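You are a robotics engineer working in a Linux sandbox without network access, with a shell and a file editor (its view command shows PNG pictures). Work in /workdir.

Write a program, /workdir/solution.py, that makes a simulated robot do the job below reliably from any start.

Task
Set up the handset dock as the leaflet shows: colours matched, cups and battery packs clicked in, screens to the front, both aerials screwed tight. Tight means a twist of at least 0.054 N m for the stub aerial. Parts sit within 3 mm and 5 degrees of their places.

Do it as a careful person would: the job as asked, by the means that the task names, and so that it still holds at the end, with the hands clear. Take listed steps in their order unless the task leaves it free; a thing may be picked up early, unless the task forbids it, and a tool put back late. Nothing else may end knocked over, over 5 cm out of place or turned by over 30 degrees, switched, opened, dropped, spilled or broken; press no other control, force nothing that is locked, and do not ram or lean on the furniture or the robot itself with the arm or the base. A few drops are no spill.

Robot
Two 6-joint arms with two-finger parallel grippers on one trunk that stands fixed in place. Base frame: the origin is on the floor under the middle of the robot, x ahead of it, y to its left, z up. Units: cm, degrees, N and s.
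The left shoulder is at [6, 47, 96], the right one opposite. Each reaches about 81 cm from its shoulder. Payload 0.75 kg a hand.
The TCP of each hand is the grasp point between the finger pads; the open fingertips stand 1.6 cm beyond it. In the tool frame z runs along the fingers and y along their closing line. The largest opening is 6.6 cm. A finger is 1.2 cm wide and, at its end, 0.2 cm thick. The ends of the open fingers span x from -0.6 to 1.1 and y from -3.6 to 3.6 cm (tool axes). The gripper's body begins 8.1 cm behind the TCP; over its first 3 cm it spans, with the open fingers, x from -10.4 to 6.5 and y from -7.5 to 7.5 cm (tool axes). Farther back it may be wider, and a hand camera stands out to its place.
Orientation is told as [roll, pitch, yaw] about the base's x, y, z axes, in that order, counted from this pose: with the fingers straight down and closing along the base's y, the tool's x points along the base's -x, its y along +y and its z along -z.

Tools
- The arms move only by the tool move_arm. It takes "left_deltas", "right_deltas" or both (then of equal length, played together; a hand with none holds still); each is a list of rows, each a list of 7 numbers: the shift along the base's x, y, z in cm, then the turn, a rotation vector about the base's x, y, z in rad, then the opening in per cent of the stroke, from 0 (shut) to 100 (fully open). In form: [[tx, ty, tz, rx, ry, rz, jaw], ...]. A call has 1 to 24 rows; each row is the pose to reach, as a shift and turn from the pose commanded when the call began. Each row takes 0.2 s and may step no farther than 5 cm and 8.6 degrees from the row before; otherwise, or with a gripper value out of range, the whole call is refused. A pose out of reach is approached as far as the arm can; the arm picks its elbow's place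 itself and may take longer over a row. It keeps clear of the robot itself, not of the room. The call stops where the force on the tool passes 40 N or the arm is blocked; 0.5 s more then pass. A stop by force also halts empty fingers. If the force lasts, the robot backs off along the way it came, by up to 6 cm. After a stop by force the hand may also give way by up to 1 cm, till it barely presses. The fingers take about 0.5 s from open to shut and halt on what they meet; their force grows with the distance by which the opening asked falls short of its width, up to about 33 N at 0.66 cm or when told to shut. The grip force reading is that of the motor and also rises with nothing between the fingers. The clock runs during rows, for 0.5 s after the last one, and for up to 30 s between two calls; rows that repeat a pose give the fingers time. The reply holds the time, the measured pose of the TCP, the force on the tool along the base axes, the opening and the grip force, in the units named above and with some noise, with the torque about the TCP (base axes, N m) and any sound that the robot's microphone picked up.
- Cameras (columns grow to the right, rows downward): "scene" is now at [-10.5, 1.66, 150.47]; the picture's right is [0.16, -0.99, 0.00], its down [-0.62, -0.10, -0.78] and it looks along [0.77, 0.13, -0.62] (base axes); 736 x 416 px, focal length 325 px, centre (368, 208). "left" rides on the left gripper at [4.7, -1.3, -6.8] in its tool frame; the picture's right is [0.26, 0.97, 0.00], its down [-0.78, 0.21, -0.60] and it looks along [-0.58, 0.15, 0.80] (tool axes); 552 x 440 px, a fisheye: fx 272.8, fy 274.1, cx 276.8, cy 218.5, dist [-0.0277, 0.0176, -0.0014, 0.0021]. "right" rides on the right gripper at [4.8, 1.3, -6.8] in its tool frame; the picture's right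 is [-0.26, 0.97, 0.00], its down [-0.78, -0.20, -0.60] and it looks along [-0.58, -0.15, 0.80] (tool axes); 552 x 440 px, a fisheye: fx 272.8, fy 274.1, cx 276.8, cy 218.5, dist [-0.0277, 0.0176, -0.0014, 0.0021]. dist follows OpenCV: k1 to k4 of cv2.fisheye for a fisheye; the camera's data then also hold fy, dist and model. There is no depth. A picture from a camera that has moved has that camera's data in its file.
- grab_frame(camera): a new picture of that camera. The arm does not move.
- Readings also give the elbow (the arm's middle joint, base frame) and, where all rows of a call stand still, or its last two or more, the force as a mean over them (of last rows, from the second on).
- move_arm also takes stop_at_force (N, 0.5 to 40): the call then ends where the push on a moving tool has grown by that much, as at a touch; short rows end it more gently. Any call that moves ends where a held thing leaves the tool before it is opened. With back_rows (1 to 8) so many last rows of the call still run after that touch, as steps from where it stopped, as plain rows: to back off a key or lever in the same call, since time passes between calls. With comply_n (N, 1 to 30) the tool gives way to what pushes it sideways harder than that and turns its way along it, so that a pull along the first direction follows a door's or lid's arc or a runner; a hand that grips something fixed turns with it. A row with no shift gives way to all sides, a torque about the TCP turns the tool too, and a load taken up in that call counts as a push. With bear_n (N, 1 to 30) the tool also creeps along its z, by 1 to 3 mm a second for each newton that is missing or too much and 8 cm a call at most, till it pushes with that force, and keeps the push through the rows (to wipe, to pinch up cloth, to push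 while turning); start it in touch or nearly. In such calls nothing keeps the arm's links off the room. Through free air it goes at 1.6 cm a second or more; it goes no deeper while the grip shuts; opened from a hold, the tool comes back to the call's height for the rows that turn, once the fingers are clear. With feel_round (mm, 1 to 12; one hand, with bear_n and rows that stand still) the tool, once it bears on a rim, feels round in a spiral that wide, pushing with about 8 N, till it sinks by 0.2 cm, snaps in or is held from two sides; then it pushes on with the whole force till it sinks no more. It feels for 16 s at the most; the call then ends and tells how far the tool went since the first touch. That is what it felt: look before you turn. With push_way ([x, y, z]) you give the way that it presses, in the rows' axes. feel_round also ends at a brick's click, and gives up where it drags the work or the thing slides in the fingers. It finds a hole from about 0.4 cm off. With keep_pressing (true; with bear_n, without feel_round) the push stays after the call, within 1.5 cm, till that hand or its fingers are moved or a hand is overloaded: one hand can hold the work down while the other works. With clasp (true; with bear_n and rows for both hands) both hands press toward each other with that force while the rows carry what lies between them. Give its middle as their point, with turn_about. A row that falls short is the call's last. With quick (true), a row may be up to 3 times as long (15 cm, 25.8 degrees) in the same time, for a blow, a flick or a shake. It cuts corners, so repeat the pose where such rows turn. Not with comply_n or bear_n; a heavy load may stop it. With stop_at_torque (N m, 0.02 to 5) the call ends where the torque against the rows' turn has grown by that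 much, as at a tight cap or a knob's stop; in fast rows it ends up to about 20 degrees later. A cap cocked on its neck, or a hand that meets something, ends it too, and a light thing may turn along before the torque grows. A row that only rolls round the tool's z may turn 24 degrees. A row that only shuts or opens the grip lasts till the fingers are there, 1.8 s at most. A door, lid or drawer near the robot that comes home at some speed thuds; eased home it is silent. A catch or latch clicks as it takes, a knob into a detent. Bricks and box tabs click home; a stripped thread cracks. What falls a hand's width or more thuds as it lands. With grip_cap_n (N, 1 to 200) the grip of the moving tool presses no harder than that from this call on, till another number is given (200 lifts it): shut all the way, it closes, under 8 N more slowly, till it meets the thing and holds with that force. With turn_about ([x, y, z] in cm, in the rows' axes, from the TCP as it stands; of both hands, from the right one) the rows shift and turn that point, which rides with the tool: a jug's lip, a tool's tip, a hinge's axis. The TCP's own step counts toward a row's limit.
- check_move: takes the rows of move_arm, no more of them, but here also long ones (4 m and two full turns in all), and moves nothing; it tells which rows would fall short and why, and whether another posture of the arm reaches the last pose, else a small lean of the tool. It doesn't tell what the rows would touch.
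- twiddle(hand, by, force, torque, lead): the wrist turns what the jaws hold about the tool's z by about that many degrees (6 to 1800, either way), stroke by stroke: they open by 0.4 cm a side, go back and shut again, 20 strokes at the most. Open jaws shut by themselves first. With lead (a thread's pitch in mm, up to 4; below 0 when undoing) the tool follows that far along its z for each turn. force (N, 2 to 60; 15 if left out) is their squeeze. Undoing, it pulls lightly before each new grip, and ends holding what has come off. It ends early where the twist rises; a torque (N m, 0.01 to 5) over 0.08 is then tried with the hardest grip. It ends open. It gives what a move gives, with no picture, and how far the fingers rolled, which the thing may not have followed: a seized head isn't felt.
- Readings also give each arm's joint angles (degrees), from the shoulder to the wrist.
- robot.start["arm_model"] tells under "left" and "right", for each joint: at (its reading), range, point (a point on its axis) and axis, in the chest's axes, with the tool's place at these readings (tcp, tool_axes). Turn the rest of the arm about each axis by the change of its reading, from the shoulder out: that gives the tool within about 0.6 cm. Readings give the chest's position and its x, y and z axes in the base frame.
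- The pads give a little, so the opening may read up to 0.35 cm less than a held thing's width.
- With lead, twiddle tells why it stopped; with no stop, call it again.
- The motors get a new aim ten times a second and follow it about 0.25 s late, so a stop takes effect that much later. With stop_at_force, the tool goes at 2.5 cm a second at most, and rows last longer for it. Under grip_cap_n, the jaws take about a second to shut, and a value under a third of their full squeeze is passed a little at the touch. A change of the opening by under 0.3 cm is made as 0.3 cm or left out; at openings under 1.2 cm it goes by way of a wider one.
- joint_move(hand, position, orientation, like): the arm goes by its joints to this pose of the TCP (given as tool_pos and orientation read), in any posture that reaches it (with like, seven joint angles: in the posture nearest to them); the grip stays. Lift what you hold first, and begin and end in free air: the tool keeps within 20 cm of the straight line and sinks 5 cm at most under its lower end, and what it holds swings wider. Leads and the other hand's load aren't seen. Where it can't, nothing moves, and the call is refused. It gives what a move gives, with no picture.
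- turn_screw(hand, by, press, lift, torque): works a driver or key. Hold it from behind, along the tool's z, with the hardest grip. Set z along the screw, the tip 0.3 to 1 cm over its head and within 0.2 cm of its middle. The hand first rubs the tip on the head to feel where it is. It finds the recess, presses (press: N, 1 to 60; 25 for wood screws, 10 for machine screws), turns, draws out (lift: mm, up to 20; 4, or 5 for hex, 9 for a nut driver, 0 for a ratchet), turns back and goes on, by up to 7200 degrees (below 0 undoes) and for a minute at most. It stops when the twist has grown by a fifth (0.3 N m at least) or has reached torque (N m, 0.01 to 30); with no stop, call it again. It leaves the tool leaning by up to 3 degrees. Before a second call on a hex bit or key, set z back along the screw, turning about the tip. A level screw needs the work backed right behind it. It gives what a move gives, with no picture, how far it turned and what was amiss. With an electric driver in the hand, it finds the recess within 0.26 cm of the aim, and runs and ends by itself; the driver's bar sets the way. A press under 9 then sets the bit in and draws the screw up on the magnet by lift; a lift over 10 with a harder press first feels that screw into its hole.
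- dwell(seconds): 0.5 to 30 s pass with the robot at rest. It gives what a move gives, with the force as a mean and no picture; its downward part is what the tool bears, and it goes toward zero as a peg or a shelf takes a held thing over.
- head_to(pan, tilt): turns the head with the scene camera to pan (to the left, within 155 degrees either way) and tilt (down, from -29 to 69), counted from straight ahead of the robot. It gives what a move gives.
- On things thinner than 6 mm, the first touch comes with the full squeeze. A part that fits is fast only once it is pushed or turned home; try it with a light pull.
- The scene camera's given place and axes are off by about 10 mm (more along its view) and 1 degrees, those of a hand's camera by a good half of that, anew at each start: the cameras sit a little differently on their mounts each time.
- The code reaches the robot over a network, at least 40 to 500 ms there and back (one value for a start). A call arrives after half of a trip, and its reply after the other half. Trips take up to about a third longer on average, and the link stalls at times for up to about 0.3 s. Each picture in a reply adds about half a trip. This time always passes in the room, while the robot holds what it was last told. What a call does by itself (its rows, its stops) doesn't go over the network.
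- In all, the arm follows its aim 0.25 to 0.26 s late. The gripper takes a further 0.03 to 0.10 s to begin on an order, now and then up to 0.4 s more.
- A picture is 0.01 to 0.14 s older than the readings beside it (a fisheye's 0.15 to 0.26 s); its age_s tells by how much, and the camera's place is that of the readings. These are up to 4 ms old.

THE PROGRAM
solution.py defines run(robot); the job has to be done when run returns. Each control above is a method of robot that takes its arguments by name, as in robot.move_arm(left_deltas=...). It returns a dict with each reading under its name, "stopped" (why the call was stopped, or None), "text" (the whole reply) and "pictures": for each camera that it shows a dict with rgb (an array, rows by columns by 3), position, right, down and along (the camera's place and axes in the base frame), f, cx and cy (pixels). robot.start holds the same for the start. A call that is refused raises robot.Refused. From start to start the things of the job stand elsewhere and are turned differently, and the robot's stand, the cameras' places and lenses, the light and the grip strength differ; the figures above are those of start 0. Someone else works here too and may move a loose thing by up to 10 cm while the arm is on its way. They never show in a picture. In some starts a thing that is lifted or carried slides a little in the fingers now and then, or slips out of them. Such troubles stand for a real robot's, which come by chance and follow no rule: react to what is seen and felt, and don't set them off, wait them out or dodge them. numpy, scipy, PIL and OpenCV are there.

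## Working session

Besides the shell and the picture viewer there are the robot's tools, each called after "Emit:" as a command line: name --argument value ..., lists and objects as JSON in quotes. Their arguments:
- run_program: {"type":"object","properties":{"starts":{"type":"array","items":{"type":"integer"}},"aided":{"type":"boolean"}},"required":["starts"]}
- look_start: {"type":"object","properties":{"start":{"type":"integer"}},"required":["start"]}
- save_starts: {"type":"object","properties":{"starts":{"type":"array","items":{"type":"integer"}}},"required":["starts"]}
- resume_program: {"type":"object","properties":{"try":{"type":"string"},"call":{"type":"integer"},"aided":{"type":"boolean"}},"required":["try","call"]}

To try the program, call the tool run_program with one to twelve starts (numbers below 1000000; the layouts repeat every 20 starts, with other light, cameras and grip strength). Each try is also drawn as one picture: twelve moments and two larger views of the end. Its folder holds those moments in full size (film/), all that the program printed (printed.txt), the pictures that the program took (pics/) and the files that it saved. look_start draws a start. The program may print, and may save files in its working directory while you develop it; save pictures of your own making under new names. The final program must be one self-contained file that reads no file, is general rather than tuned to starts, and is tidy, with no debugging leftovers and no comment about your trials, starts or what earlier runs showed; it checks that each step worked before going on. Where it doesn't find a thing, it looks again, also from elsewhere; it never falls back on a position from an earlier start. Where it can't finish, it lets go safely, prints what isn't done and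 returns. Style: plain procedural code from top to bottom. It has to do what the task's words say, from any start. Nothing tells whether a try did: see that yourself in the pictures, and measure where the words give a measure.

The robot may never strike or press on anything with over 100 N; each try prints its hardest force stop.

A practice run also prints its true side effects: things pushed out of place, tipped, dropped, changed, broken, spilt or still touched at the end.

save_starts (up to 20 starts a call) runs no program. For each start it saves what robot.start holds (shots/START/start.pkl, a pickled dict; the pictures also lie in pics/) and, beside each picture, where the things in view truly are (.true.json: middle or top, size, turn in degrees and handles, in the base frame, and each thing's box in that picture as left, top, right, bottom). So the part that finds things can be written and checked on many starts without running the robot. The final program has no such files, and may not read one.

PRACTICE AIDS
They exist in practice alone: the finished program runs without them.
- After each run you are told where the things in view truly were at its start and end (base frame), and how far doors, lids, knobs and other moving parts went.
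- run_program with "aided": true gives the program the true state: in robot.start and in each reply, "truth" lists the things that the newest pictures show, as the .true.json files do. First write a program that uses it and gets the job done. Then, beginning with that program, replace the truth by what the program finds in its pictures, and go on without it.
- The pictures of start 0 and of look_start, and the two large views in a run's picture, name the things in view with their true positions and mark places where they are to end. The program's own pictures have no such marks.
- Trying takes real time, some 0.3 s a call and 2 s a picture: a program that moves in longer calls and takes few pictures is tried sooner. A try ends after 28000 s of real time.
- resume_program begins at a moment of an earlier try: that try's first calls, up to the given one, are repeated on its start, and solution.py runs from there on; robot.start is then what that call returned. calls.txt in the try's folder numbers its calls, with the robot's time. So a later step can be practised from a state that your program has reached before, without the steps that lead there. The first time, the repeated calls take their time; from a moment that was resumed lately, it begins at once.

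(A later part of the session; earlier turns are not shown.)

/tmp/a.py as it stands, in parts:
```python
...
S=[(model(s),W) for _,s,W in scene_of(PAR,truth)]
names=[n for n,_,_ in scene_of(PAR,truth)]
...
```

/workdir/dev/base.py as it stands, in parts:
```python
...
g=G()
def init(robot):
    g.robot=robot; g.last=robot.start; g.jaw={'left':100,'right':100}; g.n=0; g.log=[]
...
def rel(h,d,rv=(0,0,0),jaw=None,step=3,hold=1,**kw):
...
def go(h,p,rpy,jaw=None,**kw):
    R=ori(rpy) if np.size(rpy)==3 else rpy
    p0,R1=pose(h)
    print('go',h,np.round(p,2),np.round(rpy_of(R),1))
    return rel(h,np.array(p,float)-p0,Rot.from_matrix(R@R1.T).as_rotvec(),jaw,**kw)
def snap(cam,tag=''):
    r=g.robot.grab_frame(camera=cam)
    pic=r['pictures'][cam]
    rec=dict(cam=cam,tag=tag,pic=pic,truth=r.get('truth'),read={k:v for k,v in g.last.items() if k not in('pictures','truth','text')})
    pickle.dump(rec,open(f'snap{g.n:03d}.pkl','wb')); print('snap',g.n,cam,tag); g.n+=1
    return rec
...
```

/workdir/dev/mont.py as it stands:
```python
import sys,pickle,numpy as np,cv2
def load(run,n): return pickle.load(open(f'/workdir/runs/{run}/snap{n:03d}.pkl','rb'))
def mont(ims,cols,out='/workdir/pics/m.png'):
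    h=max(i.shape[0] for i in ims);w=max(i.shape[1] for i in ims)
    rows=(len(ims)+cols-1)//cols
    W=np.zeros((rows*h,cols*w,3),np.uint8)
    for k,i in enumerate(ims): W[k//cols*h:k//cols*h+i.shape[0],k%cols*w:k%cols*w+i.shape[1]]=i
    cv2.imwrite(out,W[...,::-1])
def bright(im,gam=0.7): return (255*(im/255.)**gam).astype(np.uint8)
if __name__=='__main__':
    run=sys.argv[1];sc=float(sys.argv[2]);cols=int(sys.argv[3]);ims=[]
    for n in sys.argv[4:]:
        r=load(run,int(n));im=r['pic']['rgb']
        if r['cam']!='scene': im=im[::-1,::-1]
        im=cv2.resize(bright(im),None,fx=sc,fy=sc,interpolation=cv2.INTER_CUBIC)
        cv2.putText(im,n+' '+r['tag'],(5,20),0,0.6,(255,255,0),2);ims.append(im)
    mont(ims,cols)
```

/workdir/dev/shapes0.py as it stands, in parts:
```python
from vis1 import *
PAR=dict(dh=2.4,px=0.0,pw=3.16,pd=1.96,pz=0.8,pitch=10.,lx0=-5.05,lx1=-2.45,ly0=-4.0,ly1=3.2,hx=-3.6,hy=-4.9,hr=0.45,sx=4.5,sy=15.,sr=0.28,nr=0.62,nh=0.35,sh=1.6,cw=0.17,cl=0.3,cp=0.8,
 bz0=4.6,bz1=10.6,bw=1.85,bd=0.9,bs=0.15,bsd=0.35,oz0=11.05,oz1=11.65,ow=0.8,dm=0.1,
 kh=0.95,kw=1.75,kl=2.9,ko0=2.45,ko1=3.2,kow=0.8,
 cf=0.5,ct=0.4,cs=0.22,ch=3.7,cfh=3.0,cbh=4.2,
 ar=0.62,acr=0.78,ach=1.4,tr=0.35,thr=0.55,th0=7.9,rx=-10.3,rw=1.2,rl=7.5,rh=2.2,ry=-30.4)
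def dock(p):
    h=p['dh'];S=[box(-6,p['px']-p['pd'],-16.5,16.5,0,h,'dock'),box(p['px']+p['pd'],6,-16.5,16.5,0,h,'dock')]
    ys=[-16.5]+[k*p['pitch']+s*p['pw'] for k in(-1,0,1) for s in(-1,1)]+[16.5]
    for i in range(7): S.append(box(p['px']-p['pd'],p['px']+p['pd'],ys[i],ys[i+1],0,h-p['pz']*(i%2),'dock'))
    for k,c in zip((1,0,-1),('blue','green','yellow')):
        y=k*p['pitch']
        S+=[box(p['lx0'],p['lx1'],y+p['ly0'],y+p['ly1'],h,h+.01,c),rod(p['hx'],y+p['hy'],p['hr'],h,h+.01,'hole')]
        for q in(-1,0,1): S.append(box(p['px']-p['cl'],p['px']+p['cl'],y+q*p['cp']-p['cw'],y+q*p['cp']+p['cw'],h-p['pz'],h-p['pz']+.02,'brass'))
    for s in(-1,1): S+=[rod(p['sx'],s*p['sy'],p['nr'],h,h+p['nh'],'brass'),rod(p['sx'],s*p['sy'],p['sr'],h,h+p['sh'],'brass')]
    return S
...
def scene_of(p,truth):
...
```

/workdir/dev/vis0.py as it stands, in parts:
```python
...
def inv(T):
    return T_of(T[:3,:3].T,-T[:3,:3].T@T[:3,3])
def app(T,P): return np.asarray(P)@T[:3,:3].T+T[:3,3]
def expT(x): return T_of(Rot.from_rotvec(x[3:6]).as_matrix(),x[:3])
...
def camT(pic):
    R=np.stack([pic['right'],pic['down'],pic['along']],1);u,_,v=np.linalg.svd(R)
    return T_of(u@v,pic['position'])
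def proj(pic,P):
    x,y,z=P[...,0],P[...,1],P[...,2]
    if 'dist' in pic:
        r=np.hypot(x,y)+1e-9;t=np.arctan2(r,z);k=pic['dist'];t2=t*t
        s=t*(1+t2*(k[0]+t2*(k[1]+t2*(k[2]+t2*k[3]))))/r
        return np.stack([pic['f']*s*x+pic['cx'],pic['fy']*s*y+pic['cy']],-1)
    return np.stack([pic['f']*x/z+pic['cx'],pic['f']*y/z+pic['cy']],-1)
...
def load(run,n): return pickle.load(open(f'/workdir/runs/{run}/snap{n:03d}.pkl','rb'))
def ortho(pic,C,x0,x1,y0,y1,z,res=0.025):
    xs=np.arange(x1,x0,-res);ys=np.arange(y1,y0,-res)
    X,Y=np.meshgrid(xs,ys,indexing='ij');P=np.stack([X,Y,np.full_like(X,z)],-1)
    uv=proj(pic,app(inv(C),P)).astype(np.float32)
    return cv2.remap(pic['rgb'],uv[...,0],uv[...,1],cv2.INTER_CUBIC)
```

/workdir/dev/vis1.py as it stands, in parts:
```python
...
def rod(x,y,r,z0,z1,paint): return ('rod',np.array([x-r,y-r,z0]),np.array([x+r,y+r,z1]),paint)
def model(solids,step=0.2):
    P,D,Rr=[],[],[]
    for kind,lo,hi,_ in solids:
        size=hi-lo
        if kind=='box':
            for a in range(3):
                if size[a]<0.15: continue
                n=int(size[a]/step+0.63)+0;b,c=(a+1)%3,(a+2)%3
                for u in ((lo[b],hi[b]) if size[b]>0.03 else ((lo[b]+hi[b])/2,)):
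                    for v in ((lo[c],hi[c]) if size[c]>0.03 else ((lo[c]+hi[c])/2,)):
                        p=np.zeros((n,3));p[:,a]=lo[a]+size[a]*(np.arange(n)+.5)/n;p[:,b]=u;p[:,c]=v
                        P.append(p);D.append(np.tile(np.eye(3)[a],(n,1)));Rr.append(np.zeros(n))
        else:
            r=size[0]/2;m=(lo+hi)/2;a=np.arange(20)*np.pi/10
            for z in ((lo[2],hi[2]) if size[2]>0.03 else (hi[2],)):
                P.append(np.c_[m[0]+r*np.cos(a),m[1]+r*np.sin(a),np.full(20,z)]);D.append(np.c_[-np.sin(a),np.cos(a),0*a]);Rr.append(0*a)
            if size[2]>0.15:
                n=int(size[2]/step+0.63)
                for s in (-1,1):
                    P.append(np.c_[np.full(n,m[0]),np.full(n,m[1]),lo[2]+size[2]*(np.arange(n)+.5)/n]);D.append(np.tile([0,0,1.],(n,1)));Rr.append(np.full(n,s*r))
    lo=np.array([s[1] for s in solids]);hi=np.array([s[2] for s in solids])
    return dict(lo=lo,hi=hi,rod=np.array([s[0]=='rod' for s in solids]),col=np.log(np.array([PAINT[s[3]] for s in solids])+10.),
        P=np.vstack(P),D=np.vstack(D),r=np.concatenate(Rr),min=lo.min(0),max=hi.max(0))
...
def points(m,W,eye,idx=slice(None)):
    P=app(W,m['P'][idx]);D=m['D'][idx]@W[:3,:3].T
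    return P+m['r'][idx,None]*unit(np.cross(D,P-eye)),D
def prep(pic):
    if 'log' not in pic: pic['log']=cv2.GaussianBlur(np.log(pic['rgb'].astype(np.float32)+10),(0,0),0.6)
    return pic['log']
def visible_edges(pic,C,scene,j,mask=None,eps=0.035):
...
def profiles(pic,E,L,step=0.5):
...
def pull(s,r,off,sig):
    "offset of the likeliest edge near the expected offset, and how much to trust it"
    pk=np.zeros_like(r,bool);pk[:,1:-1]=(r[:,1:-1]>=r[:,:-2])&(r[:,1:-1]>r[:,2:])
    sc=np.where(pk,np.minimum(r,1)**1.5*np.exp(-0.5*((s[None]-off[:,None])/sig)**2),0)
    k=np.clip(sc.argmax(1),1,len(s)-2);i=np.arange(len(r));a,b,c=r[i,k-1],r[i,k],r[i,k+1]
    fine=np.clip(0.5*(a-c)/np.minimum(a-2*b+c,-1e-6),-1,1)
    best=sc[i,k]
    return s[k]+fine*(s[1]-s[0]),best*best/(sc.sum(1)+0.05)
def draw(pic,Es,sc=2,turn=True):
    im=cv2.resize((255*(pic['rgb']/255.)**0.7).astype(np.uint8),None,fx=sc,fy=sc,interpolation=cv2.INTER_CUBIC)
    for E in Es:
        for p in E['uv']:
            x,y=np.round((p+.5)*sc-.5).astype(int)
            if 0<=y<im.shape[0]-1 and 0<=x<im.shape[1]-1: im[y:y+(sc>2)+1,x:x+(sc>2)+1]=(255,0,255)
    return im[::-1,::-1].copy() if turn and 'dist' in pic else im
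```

View /workdir/pics/m.png

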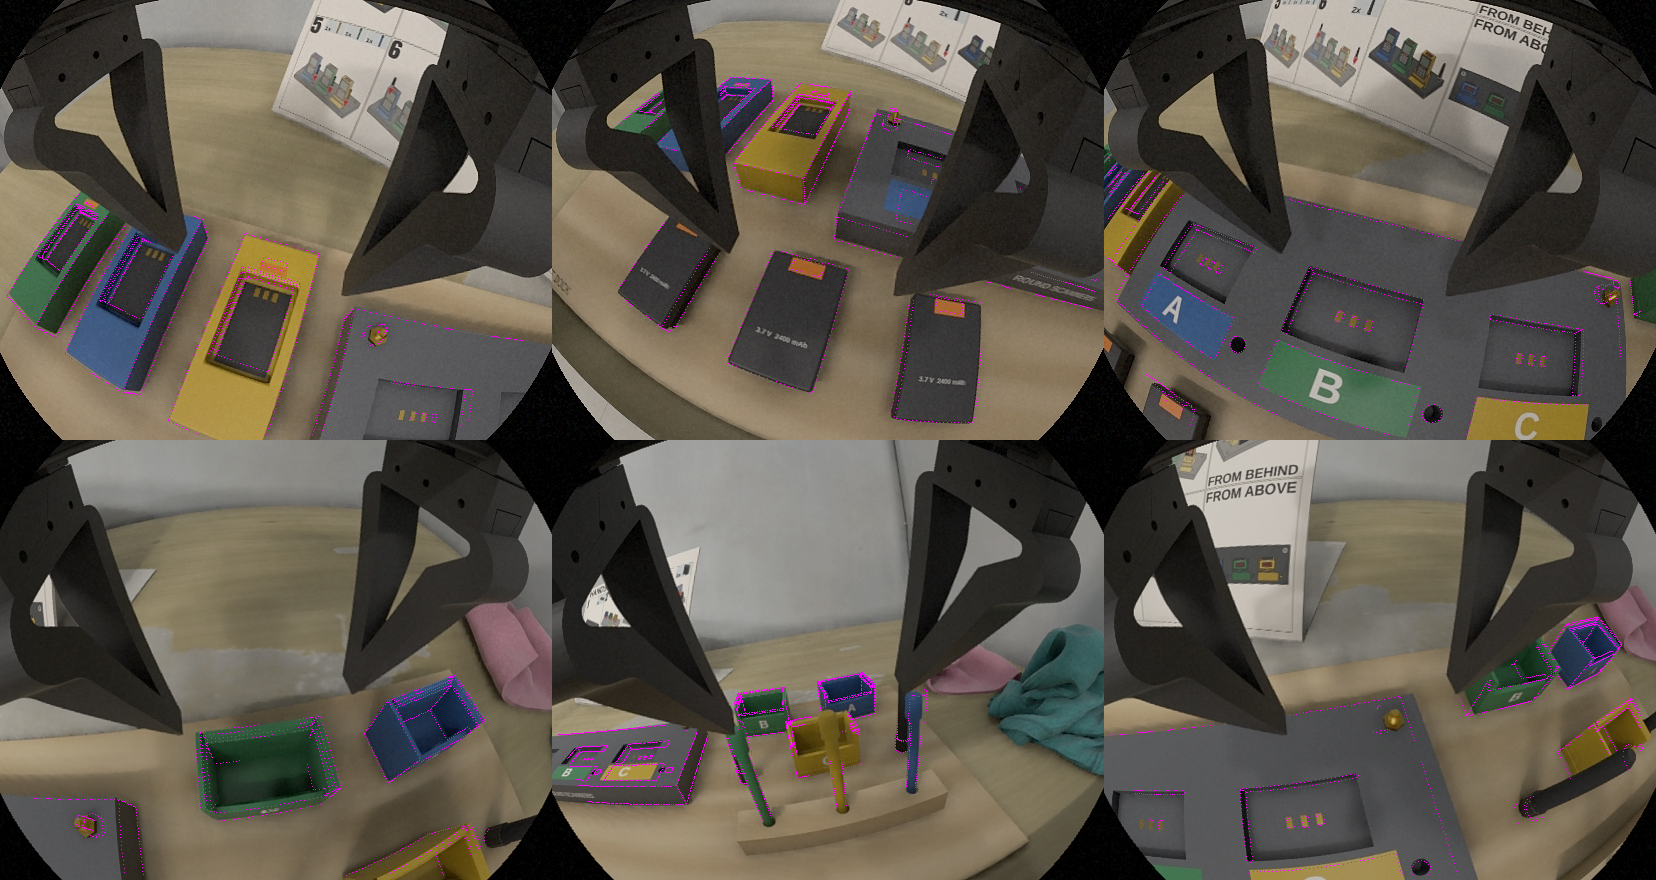

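```bash
cd /workdir; cat > /tmp/b.py <<'E'
import sys;sys.path.insert(0,'/workdir/dev')
from shapes0 import *; from mont import mont,bright
cams,masks=pickle.load(open('/tmp/cams.pkl','rb'))
ims=[]
for n,z in ((8,78.0),(13,78.0),(17,78.0),(27,78.0)):
    r=load('004_start2',n);p=r['pic']
    im=bright(ortho(p,cams[n],41.5-8,41.5+8,1-18,1+18,z,0.025)).copy()
    for k in range(0,37): cv2.line(im,(k*40,0),(k*40,12 if k%2 else 640),(255,0,0),1) if k%6==0 or 1 and k%2 else 0
    for k in range(0,17,2): cv2.line(im,(0,k*40),(1440,k*40),(255,0,0),1)
    ims.append(im)
mont(ims[:3],1)
E
python3 /tmp/b.py
```

```text
(no output)
```

View /workdir/pics/m.png

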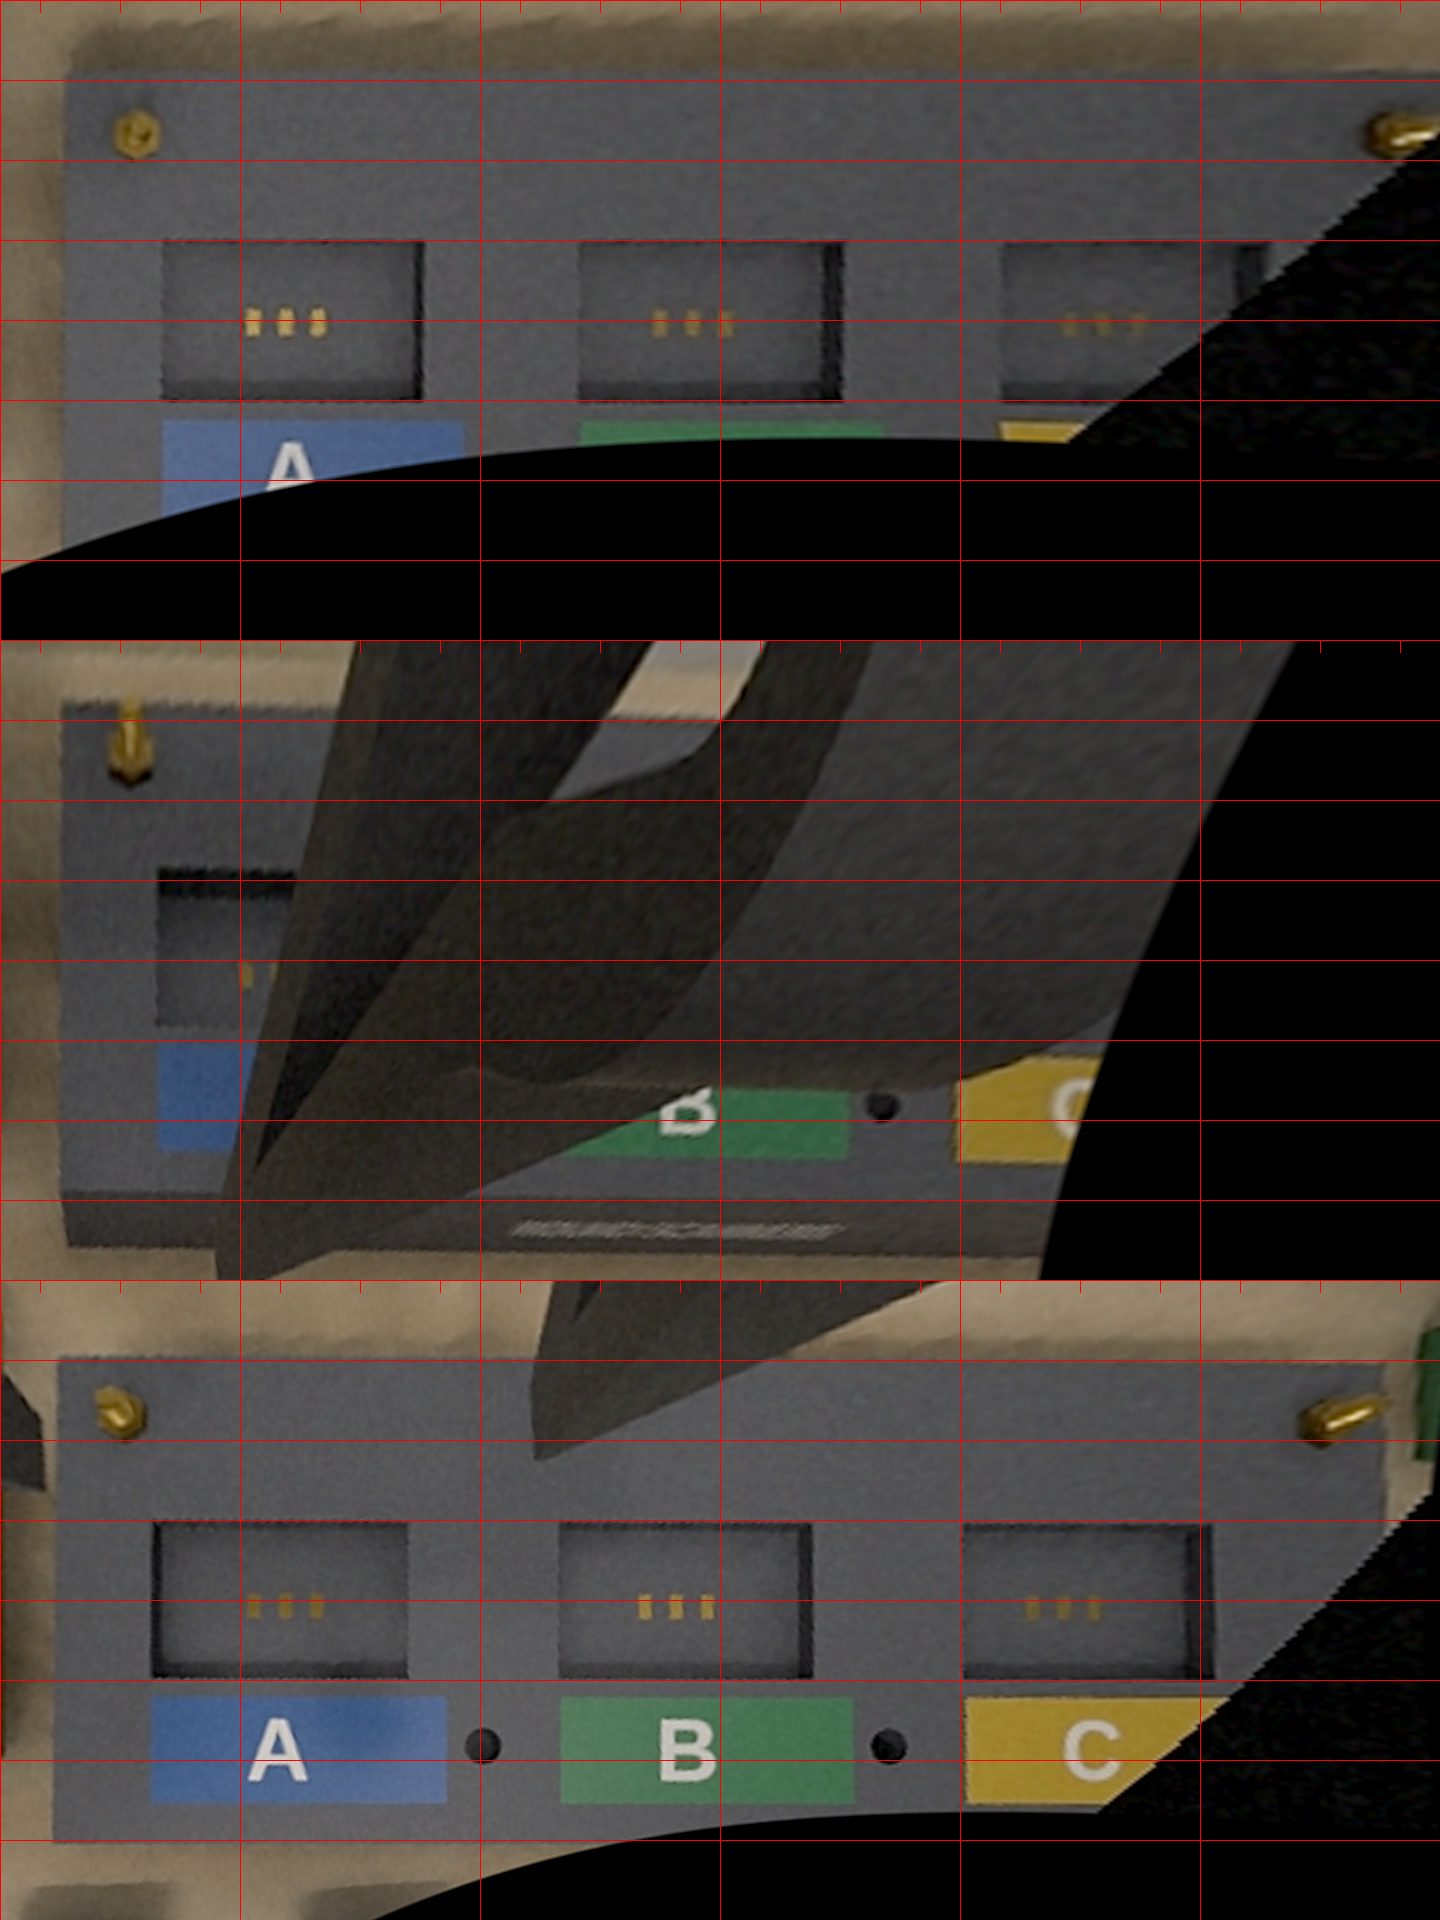

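```bash
cd /workdir; sed -i "s/PAR=dict(dh=2.4,px=0.0,/PAR=dict(dh=2.8,py=1.0,px=0.0,/; s/ys=\[-16.5\]+\[k\*p\['pitch'\]+s/ys=[-16.5]+[p['py']+k*p['pitch']+s/; s/        y=k\*p\['pitch'\]/        y=p['py']+k*p['pitch']/; s/hy=-4.9/hy=-5.0/;s/bz0=4.6,bz1=10.6/bz0=4.3,bz1=10.3/;s/oz0=11.05,oz1=11.65/oz0=10.7,oz1=11.3/;s/sh=1.6/sh=1.2/" dev/shapes0.py
python3 - <<'E'
import re
s=open('/workdir/dev/vis1.py').read()
s=s.replace("def model(solids,step=0.2):\n    P,D,Rr=[],[],[]\n    for kind,lo,hi,_ in solids:\n        size=hi-lo","def model(solids,step=0.2,like=None):\n    P,D,Rr=[],[],[]\n    for (kind,lo,hi,_),ref in zip(solids,like or solids):\n        size=hi-lo;sz=ref[2]-ref[1]")
s=s.replace("if size[a]<0.15","if sz[a]<0.15").replace("n=int(size[a]/step","n=int(sz[a]/step").replace("if size[b]>0.03","if sz[b]>0.03").replace("if size[c]>0.03","if sz[c]>0.03").replace("if size[2]>0.03","if sz[2]>0.03").replace("if size[2]>0.15","if sz[2]>0.15").replace("n=int(size[2]/step","n=int(sz[2]/step")
open('/workdir/dev/vis1.py','w').write(s)
E
python3 /tmp/a.py >/dev/null
cat > /tmp/ba.py <<'E'
import sys;sys.path.insert(0,'/workdir/dev')
from shapes0 import *; from mont import mont,bright
import json
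cams,masks=pickle.load(open('/tmp/cams.pkl','rb'))
truth=json.load(open('/workdir/shots/2/pics/000_scene.true.json'))['things']
recs={n:load('004_start2',n) for n in cams}
p=dict(PAR);keys=list(p);K=len(keys);ns=list(cams)
intr={'left':np.zeros(3),'right':np.zeros(3)}
def pic_of(r,x):
    q=r['pic'];prep(q);q=dict(q);q['f']=q['f']*(1+x[0]);q['fy']=q['fy']*(1+x[0]+x[1]);q['dist']=q['dist']+[x[2],0,0,0];return q
for L,sig in((10,5),(8,4),(8,3),(6,2),(5,1.5),(4,1),(4,1),(4,.8)):
    sc=scene_of(p,truth);S=[(model(s),W) for _,s,W in sc];names=[a for a,_,_ in sc]
    dS=[]
    for k in keys:
        q=dict(p);q[k]+=1e-3;dS.append([model(s,like=s0[1]) if any(not(np.array_equal(a[1],b[1]) and np.array_equal(a[2],b[2])) for a,b in zip(s,s0[1])) else None for (_,s,_),s0 in zip(scene_of(q,truth),sc)])
    N=K+6+6*len(ns);H=np.zeros((N,N));b=np.zeros(N);q_=[];rms=[]
    for i,n in enumerate(ns):
        r=recs[n];pic=pic_of(r,intr[r['cam']]);C=cams[n]
        for j in range(len(S)):
            if names[j]=='table':continue
            E=visible_edges(pic,C,S,j,masks[r['cam']])
            if not len(E['idx']):continue
            s,R,w=profiles(pic,E,L);P=points(*S[j],C[:3,3],E['idx'])[0]
            f=lambda P,C=C,pic=pic:((proj(pic,app(inv(C),P))-E['uv'])*E['n']).sum(1)
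            J=np.zeros((len(P),N))
            for k in range(K):
                if dS[k][j] is not None: J[:,k]=f(points(dS[k][j],S[j][1],C[:3,3],E['idx'])[0])/1e-3
            for k in range(3): J[:,K+3*(r['cam']=='right')+k]=f(P,C,pic_of(r,intr[r['cam']]+np.eye(3)[k]*1e-4))/1e-4
            for k in range(6): J[:,K+6+6*i+k]=f(P,C@expT(np.eye(6)[k]*1e-4))/1e-4
            t,c=pull(s,R,np.zeros(len(P)),sig);W=w*c*np.minimum(1,12/E['dist'])
            H+=J.T@(J*W[:,None]);b+=J.T@(W*t);q_.append([W.sum(),w.sum(),(W*t*t).sum()])
    x=np.linalg.solve(H+np.diag(np.r_[np.full(K,50.),np.full(6,1e5),np.full(6*len(ns),1.)]),b)
    for k,v in zip(keys,x): p[k]+=v
    intr['left']+=x[K:K+3];intr['right']+=x[K+3:K+6]
    for i,n in enumerate(ns): cams[n]=cams[n]@expT(x[K+6+6*i:K+12+6*i])
    q_=np.sum(q_,0);print(q_[0]/q_[1],np.sqrt(q_[2]/q_[0]))
print({k:round(float(v),2) for k,v in p.items()},intr)
pickle.dump((cams,masks,p),open('/tmp/cams2.pkl','wb'))
ims=[]
for n in(9,14,21,24,28,31):
    r=recs[n];pic=pic_of(r,intr[r['cam']]);ims.append(draw(pic,[visible_edges(pic,cams[n],S,j,masks[r['cam']]) for j in range(len(S))],2)[330:880,200:1000])
mont(ims,2)
for n in ns:
    C=cams[n];C0=camT(recs[n]['pic']);print(n,recs[n]['cam'],np.round(C[:3,3]-C0[:3,3],2),np.round(np.degrees(Rot.from_matrix(C[:3,:3]@C0[:3,:3].T).as_rotvec()),1))
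E
time python3 /tmp/ba.py
```

```text
0.20740693695137305 1.5262139307931388
0.2174019921251441 0.9593314117171243
0.21810519778550644 0.8108473980037267
0.21428906822978241 0.6891614367037063
0.21058275144157176 0.6043913927729418
0.1919317439706078 0.503572261582991
0.19085645292231376 0.4978067835286126
0.18039735506965032 0.44206309551869766
{'dh': 2.91, 'py': 0.99, 'px': -0.0, 'pw': 3.14, 'pd': 1.95, 'pz': 0.68, 'pitch': 9.99, 'lx0': -5.02, 'lx1': -2.38, 'ly0': -4.1, 'ly1': 3.13, 'hx': -3.61, 'hy': -4.99, 'hr': 0.42, 'sx': 4.43, 'sy': 14.79, 'sr': 0.17, 'nr': 0.52, 'nh': 0.28, 'sh': 1.05, 'cw': 0.16, 'cl': 0.31, 'cp': 0.8, 'bz0': 4.09, 'bz1': 10.32, 'bw': 1.89, 'bd': 0.88, 'bs': 0.03, 'bsd': 0.79, 'oz0': 10.74, 'oz1': 11.38, 'ow': 0.91, 'dm': 0.32, 'kh': 1.15, 'kw': 1.77, 'kl': 3.0, 'ko0': 2.25, 'ko1': 3.18, 'kow': 0.97, 'cf': 0.77, 'ct': 0.49, 'cs': 0.25, 'ch': 3.87, 'cfh': 2.55, 'cbh': 4.2, 'ar': 0.53, 'acr': 0.77, 'ach': 1.4, 'tr': 0.37, 'thr': 0.49, 'th0': 8.37, 'rx': -10.53, 'rw': 1.51, 'rl': 7.99, 'rh': 2.14, 'ry': -30.48} {'left': array([-0.00624657, -0.00554433,  0.00253775]), 'right': array([ 0.01041933, -0.00168632, -0.00343882])}
8 left [-0.18 -0.6   0.82] [-1.9 -0.2  2.5]
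9 left [-0.07 -0.64  0.85] [-1.8 -0.2  2.9]
10 left [-0.12 -0.62  0.81] [-1.6 -0.6  2.9]
11 left [-0.22 -0.57  0.79] [-1.8 -0.8  2.8]
12 left [-0.09 -0.69  0.79] [-1.5 -0.3  2.9]
13 left [-0.   -0.74  0.92] [-1.7  0.8  2.9]
14 left [-0.01 -0.76  0.96] [-1.6  0.8  3. ]
15 left [-0.44 -0.77  0.88] [-2.2  1.2  2.9]
16 left [-0.5  -0.66  0.77] [-2.4  0.5  2.5]
17 left [ 0.02 -0.62  0.86] [-1.8  0.6  2.6]
18 left [-0.09 -0.65  0.87] [-1.8  0.4  2.7]
19 left [-0.1  -0.61  0.84] [-1.8  0.5  2.5]
20 left [-0.49 -0.7   0.69] [-2.4  0.7  2.2]
21 left [-0.07 -0.63  0.82] [-1.8  0.1  2.8]
22 right [-0.32  0.03  0.81] [-3.9 -1.   1. ]
23 right [-0.66  0.11  0.55] [-3.6 -2.1  1.1]
24 right [-0.65  0.05  0.53] [-3.4 -2.1  1.3]
25 right [-0.6   0.2   0.66] [-4.2 -1.3  1.2]
26 right [-0.26  0.09  0.78] [-3.8 -1.   1.3]
27 right [-0.29 -0.1   0.78] [-3.4 -1.5  1.5]
28 right [-0.59 -0.01  0.48] [-1.4 -2.6  1.7]
29 right [-0.82  0.05  0.38] [-1.7 -3.   1.7]
30 right [-0.61  0.13  0.56] [-3.3 -2.5  0.7]
31 right [-0.52  0.09  0.52] [-3.3 -2.   1. ]
real	0m16.261s
user	0m30.916s
sys	0m0.312s
```

View /workdir/pics/m.png

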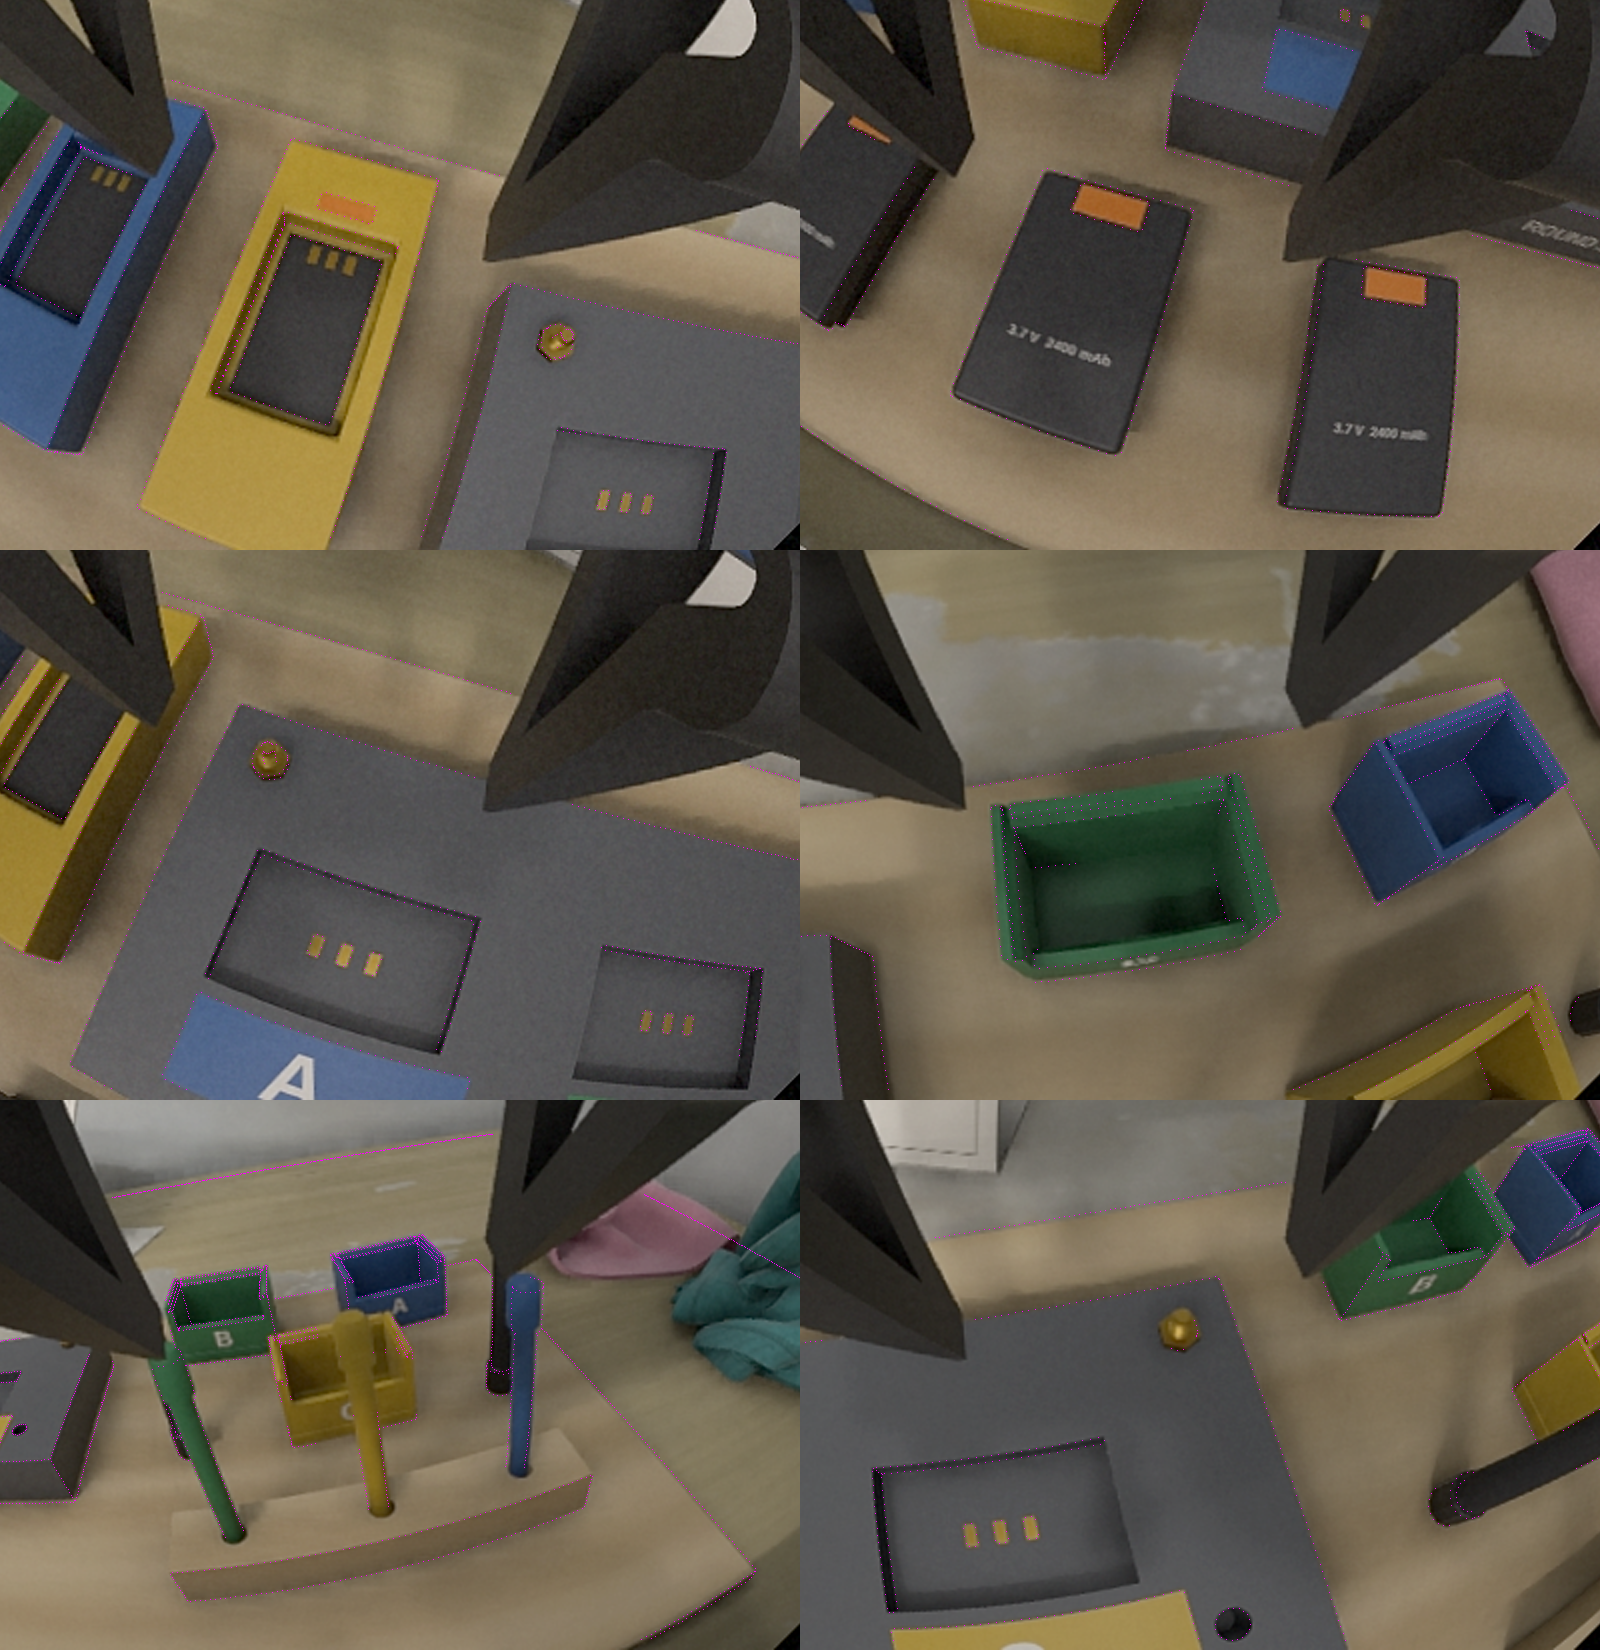

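```bash
cd /workdir; cat > dev/e2.py <<'E'
def run(robot):
    init(robot)
    go('right',[38,-25,108],[0,-70,0]); go('left',[38,25,108],[0,-70,0])
    for j in (100,80,60,40,20,0):
        for h in('left','right'):
            rel(h,[0,0,0],jaw=j,hold=4); snap(h,f'jaw{j}')
    rel('left',[0,0,0],jaw=100,hold=4);rel('right',[0,0,0],jaw=100,hold=4)
    go('left',[38,10,92],[0,0,0])
    def look(eye,at):
        eye=np.array(eye,float);z=np.array(at,float)-eye;z/=np.linalg.norm(z)
        y=np.cross([0,0,1],z);y/=np.linalg.norm(y);x=np.cross(y,z)
        go('right',eye,np.stack([x,y,z],1))
    look([38,-12,100],[38,10,96]);snap('right','side');snap('left','')
    go('left',[38,10,92],[0,0,-90]);snap('right','yaw-90');snap('left','')
    go('left',[38,10,92],[0,0,0])
    go('left',[38,10,92],[0,0,90]);snap('right','yaw90');snap('left','')
    go('left',[38,10,92],[0,0,45]);snap('right','yaw45');snap('left','')
    rel('left',[0,0,0],jaw=0,hold=4);snap('right','yaw45 shut')
    go('left',[38,10,92],[0,0,0]);snap('right','shut')
    go('right',[35,-35,105],[0,0,0]);go('left',[35,35,105],[0,0,0],jaw=100)
    for pan,tilt in((0,55),(30,55),(-30,55),(0,69),(0,35)):
        r=robot.head_to(pan=pan,tilt=tilt);g.last=r;snap('scene',f'{pan} {tilt}')
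    go('left',[25,15,95],[0,20,0]);snap('left','plat')
    go('left',[25,15,95],[0,20,-60]);snap('left','plat')
    go('right',[28,-25,97],[0,20,0]);snap('right','plat')
E
cat dev/base.py dev/e2.py > solution.py
```

```text
(no output)
```

Emit:
run_program --starts '[4]'

```text
start 4: the program ran to its end; ended at 74 s after 64 calls; force stops 0; side effects: none; picture: runs/005_start4/film.png
truly, at the start (base frame, cm): blue handset middle [44.0, 31.5, 76.9], turned -88.0 degrees; blue stylus middle [31.2, -34.9, 81.0], turned -90.0 degrees; green handset middle [44.0, 40.0, 76.9], turned -92.0 degrees; green stylus middle [31.2, -23.9, 81.0], turned -90.0 degrees; yellow handset middle [44.0, 23.0, 76.9], turned -89.0 degrees; yellow stylus middle [31.2, -29.4, 81.0], turned -90.0 degrees; blue cup middle [48.0, -34.0, 77.7], turned -86.0 degrees; battery pack middle [29.6, 27.8, 76.5], turned -114.0 degrees; green cup middle [48.0, -23.5, 77.7], turned -93.0 degrees; battery pack middle [29.5, 18.0, 76.5], turned -88.0 degrees; yellow cup middle [39.5, -29.5, 77.7], turned -88.0 degrees; battery pack middle [29.5, 10.0, 76.5], turned -86.0 degrees; stub aerial middle [38.5, -21.5, 80.2], turned -90.0 degrees; stub aerial middle [38.5, -37.5, 80.2], turned -90.0 degrees; charging dock middle [41.5, 1.0, 77.6], turned -90.0 degrees; dock board middle [38.0, 1.0, 76.4], turned -90.0 degrees
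truly, at the end (base frame, cm): blue handset middle [44.0, 31.5, 76.9], turned -88.0 degrees; blue stylus middle [31.2, -34.9, 81.0], turned -90.0 degrees; green handset middle [44.0, 40.0, 76.9], turned -92.0 degrees; green stylus middle [31.2, -23.9, 81.0], turned -90.0 degrees; yellow handset middle [44.0, 23.0, 76.9], turned -89.0 degrees; yellow stylus middle [31.2, -29.4, 81.0], turned -90.0 degrees; blue cup middle [48.0, -34.0, 77.7], turned -86.0 degrees; battery pack middle [29.6, 27.8, 76.5], turned -114.0 degrees; green cup middle [48.0, -23.5, 77.7], turned -93.0 degrees; battery pack middle [29.5, 18.0, 76.5], turned -88.0 degrees; yellow cup middle [39.5, -29.5, 77.7], turned -88.0 degrees; battery pack middle [29.5, 10.0, 76.5], turned -86.0 degrees; stub aerial middle [38.5, -21.5, 80.2], turned -90.0 degrees; stub aerial middle [38.5, -37.5, 80.2], turned -90.0 degrees; dock board middle [38.0, 1.0, 76.4], turned -90.0 degrees; charging dock middle [41.5, 1.0, 77.6], turned -90.0 degrees
9 right jaw20
  t 26.6 left [37.9, 24.7, 108.01] [1.0, -69.4, -2.4] F [1.6, -6.1, 0.5] gap 0.0 25.7 stop None []
snap 10 left jaw0
  t 28.4 right [38.08, -25.05, 107.91] [-1.1, -69.9, 1.6] F [3.3, 4.6, 0.4] gap 0.0 25.3 stop None []
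snap 11 right jaw0
  t 30.6 left [37.9, 24.68, 108.17] [1.0, -69.7, -2.4] F [1.4, -4.4, 0.1] gap 6.55 0.0 stop None []
  t 32.6 right [38.12, -25.03, 107.98] [-1.0, -70.1, 1.6] F [2.6, 4.1, 1.6] gap 6.59 0.1 stop None []
go left [38 10 92] [0. 0. 0.]
  t 35.5 left [37.48, 10.6, 91.88] [1.2, 0.1, 0.7] F [-6.2, 7.3, -1.4] gap 6.55 0.0 stop None []
go right [ 38. -12. 100.] [  0.  -79.7  90. ]
  t 37.6 right [37.74, -19.28, 105.02] [4.7, -74.4, 34.8] F [-0.9, 2.7, 2.6] gap 6.59 0.0 stop None []
snap 12 right side
snap 13 left 
go left [38 10 92] [  0.   0. -90.]
  t 41.4 left [38.06, 9.87, 92.01] [-2.3, 0.4, -89.9] F [-7.5, 7.6, -1.0] gap 6.55 0.1 stop None []
snap 14 right yaw-90
snap 15 left 
go left [38 10 92] [0. 0. 0.]
  t 45.3 left [38.53, 10.39, 91.5] [2.4, -0.2, -0.1] F [0.4, 2.0, -0.9] gap 6.55 0.1 stop None []
go left [38 10 92] [ 0.  0. 90.]
  t 48.9 left [37.82, 9.98, 91.78] [0.2, -2.9, 90.0] F [-4.2, 5.7, -2.4] gap 6.55 0.1 stop None []
snap 16 right yaw90
snap 17 left 
go left [38 10 92] [ 0.  0. 45.]
  t 51.3 left [37.88, 9.52, 91.84] [0.6, 1.4, 45.3] F [5.2, -6.6, -1.1] gap 6.55 0.0 stop None []
snap 18 right yaw45
snap 19 left 
  t 53.5 left [37.88, 9.52, 91.84] [0.6, 1.4, 45.3] F [5.3, -7.9, -0.4] gap 0.0 23.4 stop None []
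snap 20 right yaw45 shut
go left [38 10 92] [0. 0. 0.]
  t 55.9 left [37.85, 9.98, 91.91] [-0.2, 1.9, -0.2] F [4.1, -5.5, -0.5] gap 0.0 22.7 stop None []
snap 21 right shut
go right [ 35 -35 105] [0. 0. 0.]
  t 57.0 right [37.14, -20.95, 103.64] [9.8, -65.5, 26.8] F [-1.8, 1.9, -4.1] gap 6.59 0.0 stop None []
go left [ 35  35 105] [0. 0. 0.]
  t 59.8 left [35.56, 34.51, 105.73] [-1.4, -0.4, -0.1] F [6.4, -3.3, 3.1] gap 6.59 0.1 stop None []
snap 22 scene 0 55
snap 23 scene 30 55
snap 24 scene -30 55
snap 25 scene 0 69
snap 26 scene 0 35
go left [25 15 95] [ 0. 20.  0.]
  t 70.3 left [24.59, 16.22, 95.46] [1.0, 19.4, 0.3] F [-4.4, 6.3, -1.3] gap 6.59 0.0 stop None []
snap 27 left plat
go left [25 15 95] [  0.  20. -60.]
  t 73.0 left [25.28, 14.61, 95.1] [-1.4, 20.5, -59.5] F [-3.9, 8.5, -1.7] gap 6.59 0.0 stop None []
snap 28 left plat
go right [ 28 -25  97] [ 0. 20.  0.]
  t 73.9 right [37.09, -20.99, 103.65] [10.7, -64.3, 25.8] F [-1.5, 1.9, -3.2] gap 6.59 0.0 stop None []
snap 29 right plat
```

```bash
cd /workdir; ls runs; R=$(ls runs | tail -1); python3 dev/mont.py $R 1 3 0 4 10 12 14 16 18 20 21; cp pics/m.png pics/m1.png;  python3 dev/mont.py $R 1 2 22 23 24 25 27 29
```

```text
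002_start1
003_start2
004_start2
005_start4
```

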